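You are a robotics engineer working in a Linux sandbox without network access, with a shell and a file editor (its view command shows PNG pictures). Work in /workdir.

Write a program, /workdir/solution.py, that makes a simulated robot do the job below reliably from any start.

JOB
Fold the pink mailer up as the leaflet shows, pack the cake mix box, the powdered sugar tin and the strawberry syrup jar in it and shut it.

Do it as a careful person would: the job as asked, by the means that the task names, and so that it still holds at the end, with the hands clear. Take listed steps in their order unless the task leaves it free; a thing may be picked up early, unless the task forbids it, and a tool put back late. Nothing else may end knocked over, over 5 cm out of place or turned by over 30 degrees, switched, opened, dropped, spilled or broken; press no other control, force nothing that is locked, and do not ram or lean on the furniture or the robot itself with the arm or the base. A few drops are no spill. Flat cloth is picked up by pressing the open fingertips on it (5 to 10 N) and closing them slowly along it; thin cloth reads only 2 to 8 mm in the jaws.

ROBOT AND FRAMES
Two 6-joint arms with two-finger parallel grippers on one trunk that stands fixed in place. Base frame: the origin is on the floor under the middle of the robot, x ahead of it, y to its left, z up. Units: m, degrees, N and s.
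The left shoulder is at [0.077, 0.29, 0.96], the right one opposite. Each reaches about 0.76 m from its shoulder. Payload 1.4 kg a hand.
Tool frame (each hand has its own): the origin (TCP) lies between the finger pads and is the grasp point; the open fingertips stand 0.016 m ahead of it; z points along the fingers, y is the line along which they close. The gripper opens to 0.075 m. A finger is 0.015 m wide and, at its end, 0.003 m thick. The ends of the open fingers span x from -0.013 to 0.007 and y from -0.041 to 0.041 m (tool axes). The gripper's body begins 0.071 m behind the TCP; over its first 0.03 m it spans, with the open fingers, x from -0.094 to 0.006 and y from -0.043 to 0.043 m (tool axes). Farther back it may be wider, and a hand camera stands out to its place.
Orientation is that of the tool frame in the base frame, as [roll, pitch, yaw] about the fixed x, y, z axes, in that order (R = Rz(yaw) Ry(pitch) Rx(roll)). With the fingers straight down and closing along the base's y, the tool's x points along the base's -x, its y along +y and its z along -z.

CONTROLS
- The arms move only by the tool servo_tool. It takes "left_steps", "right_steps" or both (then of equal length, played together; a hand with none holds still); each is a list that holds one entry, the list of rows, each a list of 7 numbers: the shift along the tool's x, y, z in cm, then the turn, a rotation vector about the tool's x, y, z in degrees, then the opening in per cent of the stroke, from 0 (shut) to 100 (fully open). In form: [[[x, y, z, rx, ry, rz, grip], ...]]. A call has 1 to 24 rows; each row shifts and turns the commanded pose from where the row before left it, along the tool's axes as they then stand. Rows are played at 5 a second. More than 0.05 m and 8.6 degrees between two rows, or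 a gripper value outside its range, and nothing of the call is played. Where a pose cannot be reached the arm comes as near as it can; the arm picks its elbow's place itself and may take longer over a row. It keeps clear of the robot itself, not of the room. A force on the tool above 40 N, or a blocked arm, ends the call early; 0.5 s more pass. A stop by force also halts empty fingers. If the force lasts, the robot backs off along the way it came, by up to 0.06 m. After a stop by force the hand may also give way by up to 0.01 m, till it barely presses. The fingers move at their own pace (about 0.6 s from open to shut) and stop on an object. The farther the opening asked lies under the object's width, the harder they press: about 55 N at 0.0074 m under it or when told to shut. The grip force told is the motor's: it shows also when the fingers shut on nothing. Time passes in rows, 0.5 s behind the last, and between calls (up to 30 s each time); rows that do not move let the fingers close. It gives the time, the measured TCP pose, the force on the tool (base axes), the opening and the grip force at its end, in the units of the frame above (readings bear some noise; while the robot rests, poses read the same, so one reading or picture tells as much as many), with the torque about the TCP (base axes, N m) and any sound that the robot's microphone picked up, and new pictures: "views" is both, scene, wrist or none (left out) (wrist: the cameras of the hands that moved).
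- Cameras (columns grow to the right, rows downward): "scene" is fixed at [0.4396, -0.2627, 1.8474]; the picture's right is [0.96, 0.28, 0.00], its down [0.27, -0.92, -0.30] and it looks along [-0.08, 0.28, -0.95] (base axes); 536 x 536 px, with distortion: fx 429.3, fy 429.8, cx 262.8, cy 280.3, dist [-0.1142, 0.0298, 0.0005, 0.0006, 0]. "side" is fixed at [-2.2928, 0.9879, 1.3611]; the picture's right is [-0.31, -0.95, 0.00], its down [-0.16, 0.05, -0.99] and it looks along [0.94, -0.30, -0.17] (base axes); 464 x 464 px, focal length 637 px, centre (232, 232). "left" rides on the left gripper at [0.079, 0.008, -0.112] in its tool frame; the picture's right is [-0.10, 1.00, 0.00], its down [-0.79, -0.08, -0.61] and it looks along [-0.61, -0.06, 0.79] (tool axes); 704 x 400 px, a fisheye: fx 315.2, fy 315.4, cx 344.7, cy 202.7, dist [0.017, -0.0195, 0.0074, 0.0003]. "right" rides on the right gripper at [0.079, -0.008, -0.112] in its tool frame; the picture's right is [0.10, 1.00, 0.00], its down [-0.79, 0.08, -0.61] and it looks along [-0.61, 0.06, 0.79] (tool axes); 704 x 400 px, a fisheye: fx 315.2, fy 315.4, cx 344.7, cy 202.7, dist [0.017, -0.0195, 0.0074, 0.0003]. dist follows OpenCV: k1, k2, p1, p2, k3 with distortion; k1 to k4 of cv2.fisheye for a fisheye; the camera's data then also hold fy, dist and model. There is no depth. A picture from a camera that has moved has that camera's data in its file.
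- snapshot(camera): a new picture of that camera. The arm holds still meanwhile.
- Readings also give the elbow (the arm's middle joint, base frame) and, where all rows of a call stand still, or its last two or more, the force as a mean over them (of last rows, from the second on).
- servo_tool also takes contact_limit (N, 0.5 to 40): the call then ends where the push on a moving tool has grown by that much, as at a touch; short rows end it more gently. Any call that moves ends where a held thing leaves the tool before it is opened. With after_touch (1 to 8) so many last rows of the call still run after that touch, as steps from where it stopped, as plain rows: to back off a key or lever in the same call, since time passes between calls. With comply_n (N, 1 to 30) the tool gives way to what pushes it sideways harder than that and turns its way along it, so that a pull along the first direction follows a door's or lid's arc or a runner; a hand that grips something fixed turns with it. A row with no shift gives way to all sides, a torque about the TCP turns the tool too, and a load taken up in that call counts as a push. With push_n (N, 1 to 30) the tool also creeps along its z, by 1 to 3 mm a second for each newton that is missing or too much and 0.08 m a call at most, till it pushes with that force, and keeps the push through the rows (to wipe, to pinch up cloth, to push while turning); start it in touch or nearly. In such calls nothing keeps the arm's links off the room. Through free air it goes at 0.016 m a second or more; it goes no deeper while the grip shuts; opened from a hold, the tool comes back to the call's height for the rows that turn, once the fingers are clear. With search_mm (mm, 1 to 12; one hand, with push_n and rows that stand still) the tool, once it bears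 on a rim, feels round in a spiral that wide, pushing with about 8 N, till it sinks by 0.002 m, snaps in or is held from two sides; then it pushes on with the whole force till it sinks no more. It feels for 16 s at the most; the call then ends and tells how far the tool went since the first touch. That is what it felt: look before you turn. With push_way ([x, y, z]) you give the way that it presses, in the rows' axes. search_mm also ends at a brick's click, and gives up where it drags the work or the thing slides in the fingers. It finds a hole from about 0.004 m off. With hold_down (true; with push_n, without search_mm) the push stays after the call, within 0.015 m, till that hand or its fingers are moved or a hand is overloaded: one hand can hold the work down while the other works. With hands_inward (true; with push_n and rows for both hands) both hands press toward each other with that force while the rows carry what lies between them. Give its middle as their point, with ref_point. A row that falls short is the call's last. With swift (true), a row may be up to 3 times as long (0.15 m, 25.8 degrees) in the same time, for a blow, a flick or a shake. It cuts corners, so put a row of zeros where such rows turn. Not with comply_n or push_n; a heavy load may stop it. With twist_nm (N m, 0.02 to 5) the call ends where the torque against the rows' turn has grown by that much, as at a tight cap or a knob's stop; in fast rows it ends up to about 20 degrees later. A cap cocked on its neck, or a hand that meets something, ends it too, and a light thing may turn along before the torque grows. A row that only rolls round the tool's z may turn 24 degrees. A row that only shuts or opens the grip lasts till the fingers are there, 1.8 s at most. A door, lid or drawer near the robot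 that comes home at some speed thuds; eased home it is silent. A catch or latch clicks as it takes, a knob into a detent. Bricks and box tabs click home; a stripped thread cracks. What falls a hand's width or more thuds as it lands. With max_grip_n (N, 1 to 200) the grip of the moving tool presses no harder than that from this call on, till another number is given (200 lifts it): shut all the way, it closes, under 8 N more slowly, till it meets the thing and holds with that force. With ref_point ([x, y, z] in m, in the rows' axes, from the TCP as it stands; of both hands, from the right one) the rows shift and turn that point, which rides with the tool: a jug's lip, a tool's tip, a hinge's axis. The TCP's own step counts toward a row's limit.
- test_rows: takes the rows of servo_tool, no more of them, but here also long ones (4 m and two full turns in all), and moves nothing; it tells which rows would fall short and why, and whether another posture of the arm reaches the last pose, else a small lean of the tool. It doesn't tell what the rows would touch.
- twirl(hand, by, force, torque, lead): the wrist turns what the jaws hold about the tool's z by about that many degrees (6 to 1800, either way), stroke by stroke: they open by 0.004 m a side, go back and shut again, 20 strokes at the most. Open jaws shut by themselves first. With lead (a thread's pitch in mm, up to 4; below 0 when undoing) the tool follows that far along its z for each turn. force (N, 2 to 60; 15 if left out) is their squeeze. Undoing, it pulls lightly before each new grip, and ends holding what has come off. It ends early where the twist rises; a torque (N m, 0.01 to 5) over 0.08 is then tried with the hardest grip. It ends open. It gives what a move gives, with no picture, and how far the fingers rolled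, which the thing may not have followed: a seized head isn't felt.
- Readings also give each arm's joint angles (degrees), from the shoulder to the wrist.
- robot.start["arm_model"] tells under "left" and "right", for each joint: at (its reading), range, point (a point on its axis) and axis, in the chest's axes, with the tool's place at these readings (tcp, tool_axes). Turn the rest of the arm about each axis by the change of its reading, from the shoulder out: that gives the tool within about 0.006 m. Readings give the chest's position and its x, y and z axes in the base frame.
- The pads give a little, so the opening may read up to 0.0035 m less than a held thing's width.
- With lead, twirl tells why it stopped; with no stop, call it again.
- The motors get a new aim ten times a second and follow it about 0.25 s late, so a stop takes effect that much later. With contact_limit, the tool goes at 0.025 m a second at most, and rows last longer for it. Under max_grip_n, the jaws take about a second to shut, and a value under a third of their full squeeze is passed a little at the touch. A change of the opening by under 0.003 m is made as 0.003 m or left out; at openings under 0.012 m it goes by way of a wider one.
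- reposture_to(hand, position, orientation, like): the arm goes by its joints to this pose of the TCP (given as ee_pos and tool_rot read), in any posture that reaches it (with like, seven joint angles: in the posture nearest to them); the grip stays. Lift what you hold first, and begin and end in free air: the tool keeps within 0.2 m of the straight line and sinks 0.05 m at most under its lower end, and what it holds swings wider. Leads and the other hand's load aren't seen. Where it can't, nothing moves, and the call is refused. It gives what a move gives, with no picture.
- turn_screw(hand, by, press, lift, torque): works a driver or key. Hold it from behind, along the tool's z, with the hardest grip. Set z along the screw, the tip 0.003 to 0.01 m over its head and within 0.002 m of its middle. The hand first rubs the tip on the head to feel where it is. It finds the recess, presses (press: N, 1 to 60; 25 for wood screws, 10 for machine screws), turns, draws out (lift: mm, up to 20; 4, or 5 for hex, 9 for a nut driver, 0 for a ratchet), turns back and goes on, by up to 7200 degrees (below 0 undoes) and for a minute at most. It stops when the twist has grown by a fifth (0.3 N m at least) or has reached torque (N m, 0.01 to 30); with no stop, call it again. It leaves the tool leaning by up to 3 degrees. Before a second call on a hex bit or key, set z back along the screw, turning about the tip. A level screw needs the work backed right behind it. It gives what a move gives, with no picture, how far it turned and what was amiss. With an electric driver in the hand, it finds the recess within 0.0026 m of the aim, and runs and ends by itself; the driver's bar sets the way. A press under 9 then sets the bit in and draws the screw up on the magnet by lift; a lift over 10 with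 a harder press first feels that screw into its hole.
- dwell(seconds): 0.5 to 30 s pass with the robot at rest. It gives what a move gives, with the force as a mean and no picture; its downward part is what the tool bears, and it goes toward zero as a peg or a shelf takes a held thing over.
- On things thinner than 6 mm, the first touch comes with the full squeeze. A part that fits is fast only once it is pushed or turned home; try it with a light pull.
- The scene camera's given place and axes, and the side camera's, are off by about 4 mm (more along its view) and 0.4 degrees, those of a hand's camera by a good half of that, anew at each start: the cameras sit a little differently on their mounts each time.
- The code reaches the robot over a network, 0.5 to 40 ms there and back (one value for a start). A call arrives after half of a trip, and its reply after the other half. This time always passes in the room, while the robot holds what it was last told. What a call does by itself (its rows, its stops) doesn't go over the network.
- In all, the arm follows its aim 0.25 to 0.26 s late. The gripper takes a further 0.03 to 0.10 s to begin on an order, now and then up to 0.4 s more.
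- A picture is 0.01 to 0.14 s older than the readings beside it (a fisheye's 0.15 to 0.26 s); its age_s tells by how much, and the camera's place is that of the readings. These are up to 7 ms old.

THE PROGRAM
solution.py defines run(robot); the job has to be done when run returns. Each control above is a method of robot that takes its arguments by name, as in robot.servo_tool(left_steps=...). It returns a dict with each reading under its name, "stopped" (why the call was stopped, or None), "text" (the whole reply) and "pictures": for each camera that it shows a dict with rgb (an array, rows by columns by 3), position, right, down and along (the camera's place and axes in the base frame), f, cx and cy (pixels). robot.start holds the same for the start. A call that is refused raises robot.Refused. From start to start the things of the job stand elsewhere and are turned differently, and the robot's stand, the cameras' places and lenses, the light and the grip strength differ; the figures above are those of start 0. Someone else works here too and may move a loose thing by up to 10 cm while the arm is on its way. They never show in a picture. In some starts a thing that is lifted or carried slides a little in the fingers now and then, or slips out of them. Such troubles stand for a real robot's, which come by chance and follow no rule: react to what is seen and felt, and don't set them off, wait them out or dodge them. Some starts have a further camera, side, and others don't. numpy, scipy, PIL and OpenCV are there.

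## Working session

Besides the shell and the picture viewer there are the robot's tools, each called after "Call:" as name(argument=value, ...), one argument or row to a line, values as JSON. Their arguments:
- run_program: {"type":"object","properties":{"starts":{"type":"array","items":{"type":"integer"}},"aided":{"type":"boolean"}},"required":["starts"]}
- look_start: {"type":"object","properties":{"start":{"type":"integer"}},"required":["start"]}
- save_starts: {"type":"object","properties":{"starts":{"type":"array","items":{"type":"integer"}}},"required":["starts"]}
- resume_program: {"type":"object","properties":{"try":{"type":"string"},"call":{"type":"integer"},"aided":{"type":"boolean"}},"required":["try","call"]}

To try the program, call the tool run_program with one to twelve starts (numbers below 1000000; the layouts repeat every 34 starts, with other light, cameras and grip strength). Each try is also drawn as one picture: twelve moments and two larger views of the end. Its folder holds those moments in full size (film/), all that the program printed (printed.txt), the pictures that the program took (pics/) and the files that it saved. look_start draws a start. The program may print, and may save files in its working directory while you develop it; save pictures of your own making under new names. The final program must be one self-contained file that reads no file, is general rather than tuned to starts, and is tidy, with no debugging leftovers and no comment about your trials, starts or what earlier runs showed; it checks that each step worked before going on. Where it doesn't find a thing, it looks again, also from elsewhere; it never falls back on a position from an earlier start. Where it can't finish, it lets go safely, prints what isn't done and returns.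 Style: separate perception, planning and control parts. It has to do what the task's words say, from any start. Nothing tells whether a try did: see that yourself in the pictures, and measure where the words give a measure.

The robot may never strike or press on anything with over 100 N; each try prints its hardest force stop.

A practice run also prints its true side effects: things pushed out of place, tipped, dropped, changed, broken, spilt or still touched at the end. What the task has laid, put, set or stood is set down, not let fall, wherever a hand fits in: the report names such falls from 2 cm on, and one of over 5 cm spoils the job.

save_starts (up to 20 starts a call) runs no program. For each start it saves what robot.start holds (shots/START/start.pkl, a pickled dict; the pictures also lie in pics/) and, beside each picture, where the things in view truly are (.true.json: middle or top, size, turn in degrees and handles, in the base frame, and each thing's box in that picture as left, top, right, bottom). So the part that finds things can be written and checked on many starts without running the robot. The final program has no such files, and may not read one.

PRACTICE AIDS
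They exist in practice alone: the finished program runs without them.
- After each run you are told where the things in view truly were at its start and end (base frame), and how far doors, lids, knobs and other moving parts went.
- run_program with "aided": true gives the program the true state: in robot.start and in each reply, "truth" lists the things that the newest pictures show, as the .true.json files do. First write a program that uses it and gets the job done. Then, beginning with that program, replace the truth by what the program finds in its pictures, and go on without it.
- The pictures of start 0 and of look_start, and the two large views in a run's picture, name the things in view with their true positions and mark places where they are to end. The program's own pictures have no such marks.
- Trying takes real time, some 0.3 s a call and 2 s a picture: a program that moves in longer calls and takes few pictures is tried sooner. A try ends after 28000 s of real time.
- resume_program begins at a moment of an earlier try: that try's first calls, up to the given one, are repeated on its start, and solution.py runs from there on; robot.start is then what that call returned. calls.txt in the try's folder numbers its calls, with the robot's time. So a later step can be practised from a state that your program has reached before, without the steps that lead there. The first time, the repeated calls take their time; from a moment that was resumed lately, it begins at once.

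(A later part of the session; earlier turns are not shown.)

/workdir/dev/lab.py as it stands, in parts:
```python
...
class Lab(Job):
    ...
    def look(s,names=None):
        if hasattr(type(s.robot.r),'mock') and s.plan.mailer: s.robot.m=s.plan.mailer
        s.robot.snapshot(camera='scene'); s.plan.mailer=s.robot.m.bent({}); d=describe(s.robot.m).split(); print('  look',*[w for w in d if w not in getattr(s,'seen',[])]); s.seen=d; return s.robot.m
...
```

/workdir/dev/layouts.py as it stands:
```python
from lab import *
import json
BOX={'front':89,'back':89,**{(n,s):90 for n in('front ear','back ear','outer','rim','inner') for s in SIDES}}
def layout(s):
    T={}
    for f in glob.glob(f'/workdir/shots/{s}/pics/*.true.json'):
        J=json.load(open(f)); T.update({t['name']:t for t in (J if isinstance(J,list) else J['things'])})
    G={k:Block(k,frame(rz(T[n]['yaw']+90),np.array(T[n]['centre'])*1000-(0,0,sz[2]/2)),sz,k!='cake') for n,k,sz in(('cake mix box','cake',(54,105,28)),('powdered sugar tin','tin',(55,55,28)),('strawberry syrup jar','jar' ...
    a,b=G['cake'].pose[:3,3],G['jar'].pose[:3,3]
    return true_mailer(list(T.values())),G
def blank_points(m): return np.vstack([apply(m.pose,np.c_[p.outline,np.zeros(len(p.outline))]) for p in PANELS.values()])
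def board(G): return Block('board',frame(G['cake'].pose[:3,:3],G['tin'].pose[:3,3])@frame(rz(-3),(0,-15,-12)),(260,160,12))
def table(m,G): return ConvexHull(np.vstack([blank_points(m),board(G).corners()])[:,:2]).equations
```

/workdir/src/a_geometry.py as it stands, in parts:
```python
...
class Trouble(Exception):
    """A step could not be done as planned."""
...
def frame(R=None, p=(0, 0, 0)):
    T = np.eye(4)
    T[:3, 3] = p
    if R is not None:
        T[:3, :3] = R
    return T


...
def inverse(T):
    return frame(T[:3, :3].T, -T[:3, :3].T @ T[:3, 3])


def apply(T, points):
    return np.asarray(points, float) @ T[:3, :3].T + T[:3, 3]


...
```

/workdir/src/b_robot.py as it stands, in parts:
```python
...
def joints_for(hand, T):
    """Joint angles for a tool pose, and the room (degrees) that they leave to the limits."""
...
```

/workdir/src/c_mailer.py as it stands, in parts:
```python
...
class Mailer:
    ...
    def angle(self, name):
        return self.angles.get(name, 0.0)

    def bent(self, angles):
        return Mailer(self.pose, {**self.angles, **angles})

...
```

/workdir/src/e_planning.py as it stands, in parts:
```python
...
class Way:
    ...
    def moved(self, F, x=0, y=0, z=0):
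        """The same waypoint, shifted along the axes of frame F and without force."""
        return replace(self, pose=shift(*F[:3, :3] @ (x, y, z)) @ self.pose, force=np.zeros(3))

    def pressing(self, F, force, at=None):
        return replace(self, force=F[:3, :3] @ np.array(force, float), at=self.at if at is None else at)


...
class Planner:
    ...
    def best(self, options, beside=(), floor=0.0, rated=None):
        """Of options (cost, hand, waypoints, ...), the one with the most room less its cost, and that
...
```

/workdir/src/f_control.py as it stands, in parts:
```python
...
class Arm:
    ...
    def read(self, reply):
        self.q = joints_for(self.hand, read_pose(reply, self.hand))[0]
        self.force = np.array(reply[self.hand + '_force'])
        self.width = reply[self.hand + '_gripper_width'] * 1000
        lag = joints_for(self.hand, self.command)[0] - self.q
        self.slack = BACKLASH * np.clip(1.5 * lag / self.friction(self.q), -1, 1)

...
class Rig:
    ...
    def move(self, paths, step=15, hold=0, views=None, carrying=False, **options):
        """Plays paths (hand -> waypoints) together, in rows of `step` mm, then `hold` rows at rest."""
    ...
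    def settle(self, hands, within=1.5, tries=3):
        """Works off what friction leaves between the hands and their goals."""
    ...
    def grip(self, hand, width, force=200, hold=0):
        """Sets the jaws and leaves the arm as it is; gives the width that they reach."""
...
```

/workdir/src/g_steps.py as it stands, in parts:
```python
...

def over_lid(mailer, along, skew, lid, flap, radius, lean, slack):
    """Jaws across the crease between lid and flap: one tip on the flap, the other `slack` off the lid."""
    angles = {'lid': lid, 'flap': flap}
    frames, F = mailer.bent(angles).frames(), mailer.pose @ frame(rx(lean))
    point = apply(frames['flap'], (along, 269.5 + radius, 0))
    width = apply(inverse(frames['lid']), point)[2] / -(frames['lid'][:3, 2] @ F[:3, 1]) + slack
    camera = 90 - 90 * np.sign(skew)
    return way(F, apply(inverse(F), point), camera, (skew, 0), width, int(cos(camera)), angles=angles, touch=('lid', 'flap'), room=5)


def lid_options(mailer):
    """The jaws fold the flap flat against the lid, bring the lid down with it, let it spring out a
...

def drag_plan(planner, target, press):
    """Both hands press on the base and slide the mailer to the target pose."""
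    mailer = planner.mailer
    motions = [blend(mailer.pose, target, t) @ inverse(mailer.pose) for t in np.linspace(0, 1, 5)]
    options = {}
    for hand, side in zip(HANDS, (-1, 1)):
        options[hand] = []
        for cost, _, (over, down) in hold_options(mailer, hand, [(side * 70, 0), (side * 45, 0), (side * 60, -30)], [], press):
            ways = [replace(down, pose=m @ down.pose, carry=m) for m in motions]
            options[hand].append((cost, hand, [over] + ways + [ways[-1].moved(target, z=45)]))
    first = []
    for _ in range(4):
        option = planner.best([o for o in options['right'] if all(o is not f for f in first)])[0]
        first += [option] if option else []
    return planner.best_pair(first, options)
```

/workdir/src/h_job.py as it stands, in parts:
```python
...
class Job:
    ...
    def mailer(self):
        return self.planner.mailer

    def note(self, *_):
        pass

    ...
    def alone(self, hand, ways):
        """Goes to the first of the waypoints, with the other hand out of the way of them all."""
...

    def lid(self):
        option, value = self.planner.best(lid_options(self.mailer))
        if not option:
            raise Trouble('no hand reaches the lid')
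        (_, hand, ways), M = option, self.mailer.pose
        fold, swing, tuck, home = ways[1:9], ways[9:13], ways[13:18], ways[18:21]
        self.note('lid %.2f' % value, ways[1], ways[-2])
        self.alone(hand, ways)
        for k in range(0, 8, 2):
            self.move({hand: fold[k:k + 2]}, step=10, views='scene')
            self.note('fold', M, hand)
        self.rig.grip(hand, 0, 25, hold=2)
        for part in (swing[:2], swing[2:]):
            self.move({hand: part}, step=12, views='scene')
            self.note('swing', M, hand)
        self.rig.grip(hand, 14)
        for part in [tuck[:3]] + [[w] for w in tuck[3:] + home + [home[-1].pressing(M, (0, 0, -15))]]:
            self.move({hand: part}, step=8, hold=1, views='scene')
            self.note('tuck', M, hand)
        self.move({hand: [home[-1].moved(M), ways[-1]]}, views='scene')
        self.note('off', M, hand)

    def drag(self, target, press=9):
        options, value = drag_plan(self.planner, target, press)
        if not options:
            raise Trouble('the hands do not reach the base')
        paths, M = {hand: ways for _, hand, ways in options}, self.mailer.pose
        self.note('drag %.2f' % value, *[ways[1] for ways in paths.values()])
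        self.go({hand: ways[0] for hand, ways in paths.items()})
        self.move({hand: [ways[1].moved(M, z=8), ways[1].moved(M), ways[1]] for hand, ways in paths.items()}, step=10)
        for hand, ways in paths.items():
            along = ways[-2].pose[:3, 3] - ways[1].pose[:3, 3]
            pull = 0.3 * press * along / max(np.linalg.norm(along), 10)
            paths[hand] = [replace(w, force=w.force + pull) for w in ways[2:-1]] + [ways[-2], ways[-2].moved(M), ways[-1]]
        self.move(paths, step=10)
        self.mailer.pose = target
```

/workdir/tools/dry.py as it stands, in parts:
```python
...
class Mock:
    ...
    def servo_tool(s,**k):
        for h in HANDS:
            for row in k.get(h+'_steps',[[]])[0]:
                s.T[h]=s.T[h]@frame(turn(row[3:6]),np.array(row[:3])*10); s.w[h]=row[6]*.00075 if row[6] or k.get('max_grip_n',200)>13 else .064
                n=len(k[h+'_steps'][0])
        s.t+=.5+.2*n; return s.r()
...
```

```bash
cd /workdir; tail -4 runs/059*/calls.txt; grep -h -B1 -A1 "short" runs/*/log.txt runs/*/printed.txt 2>/dev/null | grep short | cut -c1-220 | sort | uniq -c | sort -rn | head -20; cat > solution.py <<'E'
import sys; sys.path.insert(0,'/workdir/dev')
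from layouts import *
@guarded
def run(robot):
    j=Lab(robot,'059'); a=j.arms['left']
    def go(rows,**k):
        r=robot.servo_tool(left_steps=[rows],**k); print([l for l in r['text'].split('\n') if not l.startswith(('left_','right_','chest','t:'))], r['left_joint angles'],r['left_gripper_width'])
    print(np.degrees(joints_for('left',a.command)[0]))
    go([[0,0,0,0,0,0,0]])
    go([[0,0,0,0,0,0,18.6]],max_grip_n=200)
    go([[0,0,0,0,0,0,18.6]])
    go([[0,0,0.1,0,0,0,18.6],[0,0,-0.1,0,0,0,18.6]])
E
```

```text
411 663.0 s servo_tool
412 664.6 s servo_tool
413 667.3 s servo_tool
414 669.8 s servo_tool
      5 !! None ['right hand out of reach, approached as far as the arm can: row 1 (row 1: the arm would meet the other arm; short by 0.006 m and 2.0 degrees)']
      2 !! None ['right hand out of reach, approached as far as the arm can: row 1 (row 1: the arm would meet the other arm; short by 0.016 m and 1.0 degrees)']
      2 !! None ['right hand out of reach, approached as far as the arm can: row 1 (row 1: the arm would meet the other arm; short by 0.006 m and 3.0 degrees)']
      1 {'stopped': None, 'text': 'right hand would fall short: row 4, 5, 6 (row 4: the arm would meet the other arm; short by 0.039 m and 0.0 degrees; another posture of the arm reaches the last pose)', 'right hand would fall s
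      1 {'stopped': None, 'text': 'right hand would fall short: row 1, 2, 3, 4, 5, 6, 7, 8, 9, 10, 11, 12, 13, 14, 15, 16, 17, 18, 19, 20, 21 (row 1: the arm would meet the other arm; short by 0.009 m and 0.0 degrees; no clear p
      1 {'stopped': None, 'text': 'right hand would fall short: row 1 (row 1: the arm would meet the other arm; short by 0.089 m and 0.0 degrees; no clear posture reaches the last pose from here)', 'right hand would fall short':
      1 {'stopped': None, 'text': "right hand would fall short: row 1 (row 1: the arm would meet the robot's body; short by 0.065 m and 0.0 degrees; no clear posture reaches the last pose from here)", 'right hand would fall shor
      1 left hand would fall short: row 1, 2 (row 1: joint 4 at its end (1 is at the shoulder); short by 0.001 m and 6.0 degrees; no clear posture reaches the last pose from here; it does with the tool turned by [-2.0, -14.0, 3.
      1 !! None ['right hand out of reach, approached as far as the arm can: row 2 (row 2: the arm would meet the other arm; short by 0.002 m and 5.0 degrees)']
      1 !! None ['right hand out of reach, approached as far as the arm can: row 1 (row 1: the arm would meet the other arm; short by 0.035 m and 2.0 degrees)']
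      1 !! None ['right hand out of reach, approached as far as the arm can: row 1 (row 1: the arm would meet the other arm; short by 0.024 m and 3.0 degrees)']
      1 !! None ['right hand out of reach, approached as far as the arm can: row 1 (row 1: the arm would meet the other arm; short by 0.014 m and 8.0 degrees)']
      1 !! None ['right hand out of reach, approached as far as the arm can: row 1 (row 1: the arm would meet the other arm; short by 0.013 m and 8.0 degrees)']
      1 !! None ['right hand out of reach, approached as far as the arm can: row 1 (row 1: the arm would meet the other arm; short by 0.013 m and 1.0 degrees)']
      1 !! None ['right hand out of reach, approached as far as the arm can: row 1 (row 1: the arm would meet the other arm; short by 0.012 m and 2.0 degrees)']
      1 !! None ['right hand out of reach, approached as far as the arm can: row 1 (row 1: the arm would meet the other arm; short by 0.01 m and 2.0 degrees)']
      1 !! None ['right hand out of reach, approached as far as the arm can: row 1 (row 1: the arm would meet the other arm; short by 0.005 m and 2.0 degrees)']
      1 !! None ['left hand out of reach, approached as far as the arm can: row 18 (row 18: the arm would meet the other arm; short by 0.024 m and 5.0 degrees)']
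      1 !! None ['left hand out of reach, approached as far as the arm can: row 10 (row 10: the arm would meet the other arm; short by 0.005 m and 1.0 degrees)']
      1 !! 669.8 None [" as the arm can: row 1 (row 1: the arm can't take that pose from this posture; short by 0.0 m and 3.0 degrees)"]
```

Call:
resume_program(
  try="059_start16",
  call=413,
  aided=true,
)

```text
start 16: the program ran to its end; ended at 672 s after 5 calls; force stops 0; side effects: kit box lid is still touched; kit box flap is still touched; picture: runs/060_start16/film.png
truly, at the start (base frame, m): pink mailer middle [0.349, 0.125, 0.741], turned -63.0 degrees; cake mix box middle [0.541, -0.138, 0.766], turned 56.0 degrees; pink mailer inside top [0.353, 0.127, 0.743], turned -63.0 degrees; powdered sugar tin middle [0.604, -0.204, 0.766], turned 41.0 degrees; strawberry syrup jar middle [0.688, -0.231, 0.773], turned 53.0 degrees; pink mailer front wall middle [0.258, 0.078, 0.741], turned to 0.0 degrees (shut 90.0, open 0.0); pink mailer left outer wall middle [0.283, 0.254, 0.741], turned to 0.0 degrees (shut 90.0, open 0.0); pink mailer left front ear middle [0.197, 0.199, 0.741], turned to -0.0 degrees (shut 90.0, open 0.0); pink mailer back wall middle [0.441, 0.172, 0.741], turned to -0.0 degrees (shut 90.0, open 0.0); pink mailer right front ear middle [0.321, -0.042, 0.741], turned to -0.0 degrees (shut 90.0, open 0.0); pink mailer right outer wall middle [0.416, -0.004, 0.741], turned to 0.0 degrees (shut 90.0, open 0.0); pink mailer left wall top middle [0.265, 0.289, 0.741], turned to 0.0 degrees (shut 90.0, open 0.0); pink mailer left back ear middle [0.378, 0.292, 0.741], turned to 0.0 degrees (shut 90.0, open 0.0); pink mailer right wall top middle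 [0.434, -0.039, 0.741], turned to 0.0 degrees (shut 90.0, open 0.0); pink mailer right back ear middle [0.502, 0.052, 0.741], turned to 0.0 degrees (shut 90.0, open 0.0); pink mailer left inner wall middle [0.247, 0.324, 0.741], turned to 0.0 degrees (shut 90.0, open 0.0)
truly, at the end (base frame, m): pink mailer middle [0.404, 0.107, 0.741], turned -87.0 degrees; cake mix box middle [0.409, 0.134, 0.757], turned 4.0 degrees; pink mailer inside top [0.408, 0.107, 0.743], turned -87.0 degrees; powdered sugar tin middle [0.433, 0.066, 0.757], turned 102.0 degrees; strawberry syrup jar middle [0.381, 0.061, 0.764], turned 85.0 degrees; pink mailer tuck flap middle [0.397, 0.106, 0.88], turned to 168.7 degrees (shut 90.0, open 0.0); pink mailer lid middle [0.424, 0.108, 0.861], turned to 43.0 degrees (shut 90.0, open 0.0); pink mailer left lid wing middle [0.398, 0.203, 0.842], turned to 90.9 degrees (shut 90.0, open 0.0); pink mailer left wall top middle [0.398, 0.212, 0.815], turned to 88.7 degrees (shut 90.0, open 0.0); pink mailer front wall middle [0.337, 0.103, 0.778], turned to 89.7 degrees (shut 90.0, open 0.0); pink mailer back wall middle [0.47, 0.111, 0.778], turned to 91.0 degrees (shut 90.0, open 0.0); pink mailer right lid wing middle [0.409, 0.009, 0.842], turned to 88.6 degrees (shut 90.0, open 0.0); pink mailer left inner wall middle [0.398, 0.208, 0.779], turned to 90.7 degrees (shut 90.0, open 0.0); pink mailer left outer wall middle [0.398, 0.215, 0.778], turned to 89.6 degrees (shut 90.0, open 0.0); pink mailer right wall top middle [0.41, 0.002, 0.815], turned to 90.1 degrees (shut 90.0, open 0.0); pink mailer right inner wall middle [0.41, 0.006, 0.779], turned to 89.4 degrees (shut 90.0, open 0.0)
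truly, parts that move: pink mailer front wall turns from 90 (shut) to 0 (open) degrees: 0 at the start, 0 to 89.7 on the way, 89.7 at the end; pink mailer left outer wall turns from 90 (shut) to 0 (open) degrees: 0 at the start, 0 to 89.6 on the way, 89.6 at the end; pink mailer left front ear turns from 90 (shut) to 0 (open) degrees: -0 at the start, -0 to 89.6 on the way, 89.6 at the end; pink mailer back wall turns from 90 (shut) to 0 (open) degrees: -0 at the start, -0 to 91.1 on the way, 91 at the end; pink mailer right front ear turns from 90 (shut) to 0 (open) degrees: -0 at the start, -0 to -0 on the way, -0 at the end; pink mailer right outer wall turns from 90 (shut) to 0 (open) degrees: 0 at the start, 0 to 89.6 on the way, 89.6 at the end; pink mailer left wall top turns from 90 (shut) to 0 (open) degrees: 0 at the start, 0 to 88.8 on the way, 88.7 at the end; pink mailer left back ear turns from 90 (shut) to 0 (open) degrees: 0 at the start, 0 to 0 on the way, 0 at the end
```

```bash
cd /workdir; tools/log
```

```text
resume 667.3 /st_667.3.pkl
  look M(404,107,-86.7) fr=90 l.ou=90 l.frea=90 ba=91 r.frea=90 r.ou=90 l.ri=89 l.baea=90 r.ri=90 r.baea=90 l.in=91 r.in=89 l.wi=91 li=43 r.wi=89 fl=172
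[-39.    5.   51.2  -6.3  13.5  59.2]
["left joints allow a turn about the tool's z of: [50.0, -190.0]"] [38.4, 2.8, 0.0, 139.5, -5.4, 102.5, -59.6] 0.0084
["left hand out of reach, approached as far as the arm can: row 1 (row 1: the arm can't take that pose from this posture; short by 0.0 m and 3.0 degrees)", "left joints allow a turn about the tool's z of: [50.0, -190.0]"] [38.3, 2.7, 0.0, 139.4, -5.8, 102.7, -59.6] 0.0128
["left joints allow a turn about the tool's z of: [50.0, -190.0]"] [38.3, 2.7, 0.0, 139.4, -5.8, 102.8, -59.6] 0.0128
["left joints allow a turn about the tool's z of: [50.0, -190.0]"] [38.5, 2.7, 0.0, 142.8, -11.7, 102.9, -59.5] 0.0128
```

```bash
cd /workdir
cat > solution.py <<'E'
import sys; sys.path.insert(0,'/workdir/dev')
from layouts import *
@guarded
def run(robot):
    j=Lab(robot,'059'); a=j.arms['left']; hand='left'
    m=Mailer(frame(rz(-87.8),(406,108,740)),{**j.mailer.angles,'flap':35,'lid':0,'back':90})
    ways=[o for o in lid_options(m) if o[1]=='left'][2][2]; M=j.mailer.pose
    ways=[replace(w,pose=M@inverse(m.pose)@w.pose) for w in ways]
    fold, swing, tuck, home = ways[1:9], ways[9:13], ways[13:18], ways[18:21]
    a.holding=False
    for part in [tuck[:1],tuck[1:3]] + [[w] for w in tuck[3:] + home + [home[-1].pressing(M, (0, 0, -15))]]:
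        j.move({hand: part}, step=8, hold=1, views='scene',max_grip_n=200)
        j.note('tuck', M, hand)
    j.move({hand: [home[-1].moved(M), ways[-1]]}, views='scene')
    j.note('off', M, hand)
    robot.dwell(seconds=5); j.look()
E
```

```text
(no output)
```

Call:
resume_program(
  try="059_start16",
  call=413,
  aided=true,
)

```text
start 16: the program ran to its end; ended at 690 s after 12 calls; force stops 0; side effects: none; picture: runs/061_start16/film.png
truly, at the start (base frame, m): pink mailer middle [0.349, 0.125, 0.741], turned -63.0 degrees; cake mix box middle [0.541, -0.138, 0.766], turned 56.0 degrees; pink mailer inside top [0.353, 0.127, 0.743], turned -63.0 degrees; powdered sugar tin middle [0.604, -0.204, 0.766], turned 41.0 degrees; strawberry syrup jar middle [0.688, -0.231, 0.773], turned 53.0 degrees; pink mailer front wall middle [0.258, 0.078, 0.741], turned to 0.0 degrees (shut 90.0, open 0.0); pink mailer left outer wall middle [0.283, 0.254, 0.741], turned to 0.0 degrees (shut 90.0, open 0.0); pink mailer left front ear middle [0.197, 0.199, 0.741], turned to -0.0 degrees (shut 90.0, open 0.0); pink mailer back wall middle [0.441, 0.172, 0.741], turned to -0.0 degrees (shut 90.0, open 0.0); pink mailer right front ear middle [0.321, -0.042, 0.741], turned to -0.0 degrees (shut 90.0, open 0.0); pink mailer right outer wall middle [0.416, -0.004, 0.741], turned to 0.0 degrees (shut 90.0, open 0.0); pink mailer left wall top middle [0.265, 0.289, 0.741], turned to 0.0 degrees (shut 90.0, open 0.0); pink mailer left back ear middle [0.378, 0.292, 0.741], turned to 0.0 degrees (shut 90.0, open 0.0); pink mailer right wall top middle [0.434, -0.039, 0.741], turned to 0.0 degrees (shut 90.0, open 0.0); pink mailer right back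 ear middle [0.502, 0.052, 0.741], turned to 0.0 degrees (shut 90.0, open 0.0); pink mailer left inner wall middle [0.247, 0.324, 0.741], turned to 0.0 degrees (shut 90.0, open 0.0)
truly, at the end (base frame, m): pink mailer middle [0.358, 0.103, 0.741], turned -86.0 degrees; cake mix box middle [0.365, 0.129, 0.757], turned 5.0 degrees; pink mailer inside top [0.362, 0.103, 0.743], turned -86.0 degrees; powdered sugar tin middle [0.389, 0.06, 0.757], turned 103.0 degrees; strawberry syrup jar middle [0.337, 0.054, 0.764], turned 86.0 degrees; pink mailer tuck flap middle [0.314, 0.1, 0.879], turned to 101.9 degrees (shut 90.0, open 0.0); pink mailer lid middle [0.378, 0.104, 0.861], turned to 43.7 degrees (shut 90.0, open 0.0); pink mailer left lid wing middle [0.351, 0.199, 0.842], turned to 90.8 degrees (shut 90.0, open 0.0); pink mailer left wall top middle [0.35, 0.208, 0.815], turned to 88.6 degrees (shut 90.0, open 0.0); pink mailer front wall middle [0.291, 0.098, 0.778], turned to 89.7 degrees (shut 90.0, open 0.0); pink mailer right lid wing middle [0.365, 0.005, 0.842], turned to 88.7 degrees (shut 90.0, open 0.0); pink mailer left inner wall middle [0.351, 0.204, 0.779], turned to 90.9 degrees (shut 90.0, open 0.0); pink mailer left outer wall middle [0.35, 0.211, 0.778], turned to 89.6 degrees (shut 90.0, open 0.0); pink mailer right wall top middle [0.366, -0.002, 0.815], turned to 90.0 degrees (shut 90.0, open 0.0); pink mailer back wall middle [0.424, 0.108, 0.778], turned to 90.8 degrees (shut 90.0, open 0.0); pink mailer left back ear middle [0.386, 0.21, 0.776], turned to 89.6 degrees (shut 90.0, open 0.0)
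truly, parts that move: pink mailer front wall turns from 90 (shut) to 0 (open) degrees: 0 at the start, 0 to 89.7 on the way, 89.7 at the end; pink mailer left outer wall turns from 90 (shut) to 0 (open) degrees: 0 at the start, 0 to 89.6 on the way, 89.6 at the end; pink mailer left front ear turns from 90 (shut) to 0 (open) degrees: -0 at the start, -0 to -0 on the way, -0 at the end; pink mailer back wall turns from 90 (shut) to 0 (open) degrees: -0 at the start, -0 to 91.1 on the way, 90.8 at the end; pink mailer right front ear turns from 90 (shut) to 0 (open) degrees: -0 at the start, -0 to -0 on the way, -0 at the end; pink mailer right outer wall turns from 90 (shut) to 0 (open) degrees: 0 at the start, 0 to 0 on the way, 0 at the end; pink mailer left wall top turns from 90 (shut) to 0 (open) degrees: 0 at the start, 0 to 88.7 on the way, 88.6 at the end; pink mailer left back ear turns from 90 (shut) to 0 (open) degrees: 0 at the start, 0 to 89.6 on the way, 89.6 at the end
```

```bash
cd /workdir; tools/log
```

```text
resume 667.3 /st_667.3.pkl
  look M(404,107,-86.7) fr=90 l.ou=90 l.frea=90 ba=91 r.frea=90 r.ou=90 l.ri=89 l.baea=90 r.ri=90 r.baea=90 l.in=91 r.in=89 l.wi=91 li=43 r.wi=89 fl=172
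669.0 tuck  L(-12,-18,125) e(-2,-2,-2) F(-3,0,0) w23.6 | M(391,104,-88.3) li=40 fl=156
670.4 tuck  L(-13,-45,123) e(-3,-5,-5) F(1,2,0) w32.8 | M(372,104,-88.3) li=37 fl=148
671.8 tuck  L(-14,-46,113) e(-4,1,3) F(-1,0,5) w33.2 | M(371,104,-88.0) li=43 fl=149
673.6 tuck  L(-13,-46,99) e(-3,8,9) F(0,0,4) w37.2 | M(371,105,-87.8) li=47
676.4 tuck  L(-9,-33,126) e(1,7,9) F(-1,0,2) w44.8 | M(358,103,-86.1) li=46 fl=136
678.3 tuck  L(-9,-37,111) e(1,7,7) F(0,0,4) w54.8 | li=58 fl=124
679.9 tuck  L(-9,-40,96) e(1,8,20) F(-1,-6,13) w55.6 | ba=88 li=73 fl=122
681.4 tuck  L(-9,-41,92) e(1,7,16) F(1,-5,23) w56.8 | M(359,103,-86.0) ba=87 li=76 fl=120
684.0 off  L(-8,-46,147) e(2,2,1) F(0,-1,0) w54.4 | M(358,103,-85.7) ba=91 li=44 fl=102
  look
```

```bash
cd /workdir; python3 - <<'E'
s=open('src/g_steps.py').read()
a=s.index('def over_lid'); b=s.index('def drag_plan')
s=s[:a]+'''def over_lid(mailer, along, skew, lid, flap, lean, slack, radius=45):
    """Jaws across the crease between lid and flap: one tip on the flap, the other `slack` off the lid."""
    angles = {'lid': lid, 'flap': flap}
    frames, F = mailer.bent(angles).frames(), mailer.pose @ frame(rx(lean))
    point = apply(frames['flap'], (along, 269.5 + radius, 0))
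    width = apply(inverse(frames['lid']), point)[2] / -(frames['lid'][:3, 2] @ F[:3, 1]) + slack
    camera = 90 - 90 * np.sign(skew)
    return way(F, apply(inverse(F), point), camera, (skew, 0), width, int(cos(camera)), angles=angles, touch=('lid', 'flap'), room=5)


def flap_options(mailer):
    """The jaws fold the flap flat against the lid and then swing the lid down, so that the wings go in."""
    M, first, options = mailer.pose, mailer.angle('flap'), []
    for (hand, side), along, skew in product(zip(HANDS, (-1, 1)), (10, 30), (26, 33, 40)):
        fold = [over_lid(mailer, side * along, side * skew, 0, first - 10, 0, 18)]
        for a, slack, force in [(first, 12, (-.5, -1.5)), (70, 11, (0, -5)), (92, 10, (1, -6)), (115, 8, (1.5, -6)),
                                (135, 6, (1, -5)), (152, 4, (0, -4)), (165, 3, (0, -3))]:
            fold.append(over_lid(mailer, side * along, side * skew, np.interp(a, [70, 115], [5, 0]), a, 0, slack).pressing(M, (0, *force)))
        swing = [over_lid(mailer, side * along, side * skew * (1 - a / 90), a, 174, a, 0) for a in (0, 12, 28, 44, 62, 47)]
        swing[:-1] = [w.pressing(M @ frame(rx(w.angles['lid'])), (0, -2 * (k > 0), -4)) for k, w in enumerate(swing[:-1])]
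        free = Way(swing[-1].pose, OPEN, angles={'lid': 34, 'flap': 98}, touch=('lid', 'flap'), room=5)
        ways = [fold[0].moved(fold[0].pose, z=-35)] + fold + swing + [free, free.moved(free.pose, z=-65)]
        options.append((0.004 * skew + 0.002 * along, hand, ways))
    return options


def shut_options(mailer):
    """One fingertip brings the lid down, while the other one leads the flap in behind the front wall."""
    M, first, options = mailer.pose, mailer.angle('lid'), []
    for (hand, side), along, skew in product(zip(HANDS, (-1, 1)), (10, 30), (0, 15, 30)):
        def on_lid(lid, flap, gap, press):
            """The lower tip stands `gap` off the flap."""
            angles = {'lid': lid, 'flap': flap, 'back': 91}
            frames = mailer.bent(angles).frames()
            upper = apply(inverse(M) @ frames['lid'], (side * along, 249, 0))
            lower = apply(inverse(M) @ frames['flap'], (side * along, 269.5 + np.interp(gap, [0, 20], [38, 12]), -gap))
            _, y, z = upper - lower
            F = M @ frame(rx(np.degrees(np.arctan2(z, y))), upper)
            w = way(F, (0, 0, 0), 90 - 90 * side, (side * skew, 0), np.hypot(y, z), -side, angles=angles, touch=('lid', 'flap'), room=4)
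            return w.pressing(M, (0, 0, -press))

        ways = [on_lid(*state) for state in [(first - 8, 100, 14, 0), (first + 3, 102, 10, 0.5), (48, 117, 0, 1.5), (57, 117, 0, 2.2),
                                             (66, 115, 0, 2.5), (69, 103, 16, 2.5), (78, 96, 20, 2.5), (89, 90, 22, 3)]]
        options.append((0.004 * skew + 0.002 * along, hand, [ways[0].moved(M, z=35)] + ways + [ways[-1].moved(M, z=70)]))
    return options


'''+s[b:]
open('src/g_steps.py','w').write(s)
s=open('src/h_job.py').read()
a=s.index('    def lid(self'); b=s.index('    def drag(self')
s=s[:a]+'''    def fold_flap(self):
        option, value = self.planner.best(flap_options(self.mailer))
        if not option:
            raise Trouble('no hand reaches the flap')
        (_, hand, ways), M = option, self.mailer.pose
        fold, swing = ways[1:9], ways[9:-2]
        self.note('flap %.2f' % value, ways[1], ways[-2])
        self.alone(hand, ways)
        self.move({hand: fold}, step=10, views='scene')
        self.note('fold', M, hand)
        self.rig.grip(hand, 0, 40, hold=1)
        self.move({hand: swing}, step=12, views='scene')
        self.note('swing', M, hand)
        self.rig.grip(hand, OPEN)
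        self.move({hand: ways[-1:]}, views='scene')
        self.note('free', M, hand)
        self.mailer.angles.update(ways[-1].angles)

    def shut(self):
        option, value = self.planner.best(shut_options(self.mailer))
        if not option:
            raise Trouble('no hand reaches the lid')
        (_, hand, ways), M = option, self.mailer.pose
        self.note('shut %.2f' % value, ways[1], ways[5])
        self.alone(hand, ways)
        self.move({hand: [ways[1]]}, hold=1)
        self.rig.settle([hand], 2)
        for w in ways[2:-1] + [ways[-2].pressing(M, (0, 0, -15))]:
            self.move({hand: [w]}, step=8, hold=1, views='scene')
            self.note('tuck', M, hand)
        self.move({hand: [ways[-2].moved(M), ways[-1]]}, views='scene')
        self.note('off', M, hand)

'''+s[b:]
open('src/h_job.py','w').write(s)
E
cat > solution.py <<'E'
import sys; sys.path.insert(0,'/workdir/dev')
from layouts import *
@guarded
def run(robot):
    j=Lab(robot,'058'); j.planner.blocks=[]
    j.fold_flap(); j.look()
    j.shut(); j.look()
E
python3 tools/dry.py 646.5
```

```text
resume 646.5 /st_646.5.pkl
  look M(406,108,-87.8) fr=90 l.ou=90 l.frea=90 ba=90 r.frea=90 r.ou=90 l.ri=89 l.baea=90 r.ri=90 r.baea=90 l.in=91 r.in=89 l.wi=91 r.wi=89 fl=35
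flap 0.60 [-10  51 246] cam180 lean[-40   0] || [-10   3 131] cam166 lean[-21 -45]
  look li=34 fl=98
Traceback (most recent call last):
  File "/workdir/dev/lab.py", line 97, in run
    try: f(robot)
         ~^^^^^^^
  File "/workdir/solution.py", line 7, in run
    j.shut(); j.look()
    ~~~~~~^^
  File "/workdir/src/h_job.py", line 326, in shut
    raise Trouble('no hand reaches the lid')
lab.Trouble: no hand reaches the lid

t 664.3000000000002
```

```bash
cd /workdir; ls; wc -l src/*.py lab.py layouts.py
```

```text
dev
pics
runs
shots
solution.py
src
start0
tools
v
  101 src/a_geometry.py
  125 src/b_robot.py
   85 src/c_mailer.py
  234 src/e_planning.py
  193 src/f_control.py
  400 src/g_steps.py
  351 src/h_job.py
 1489 totalwc: lab.py: No such file or directory
wc: layouts.py: No such file or directory
```

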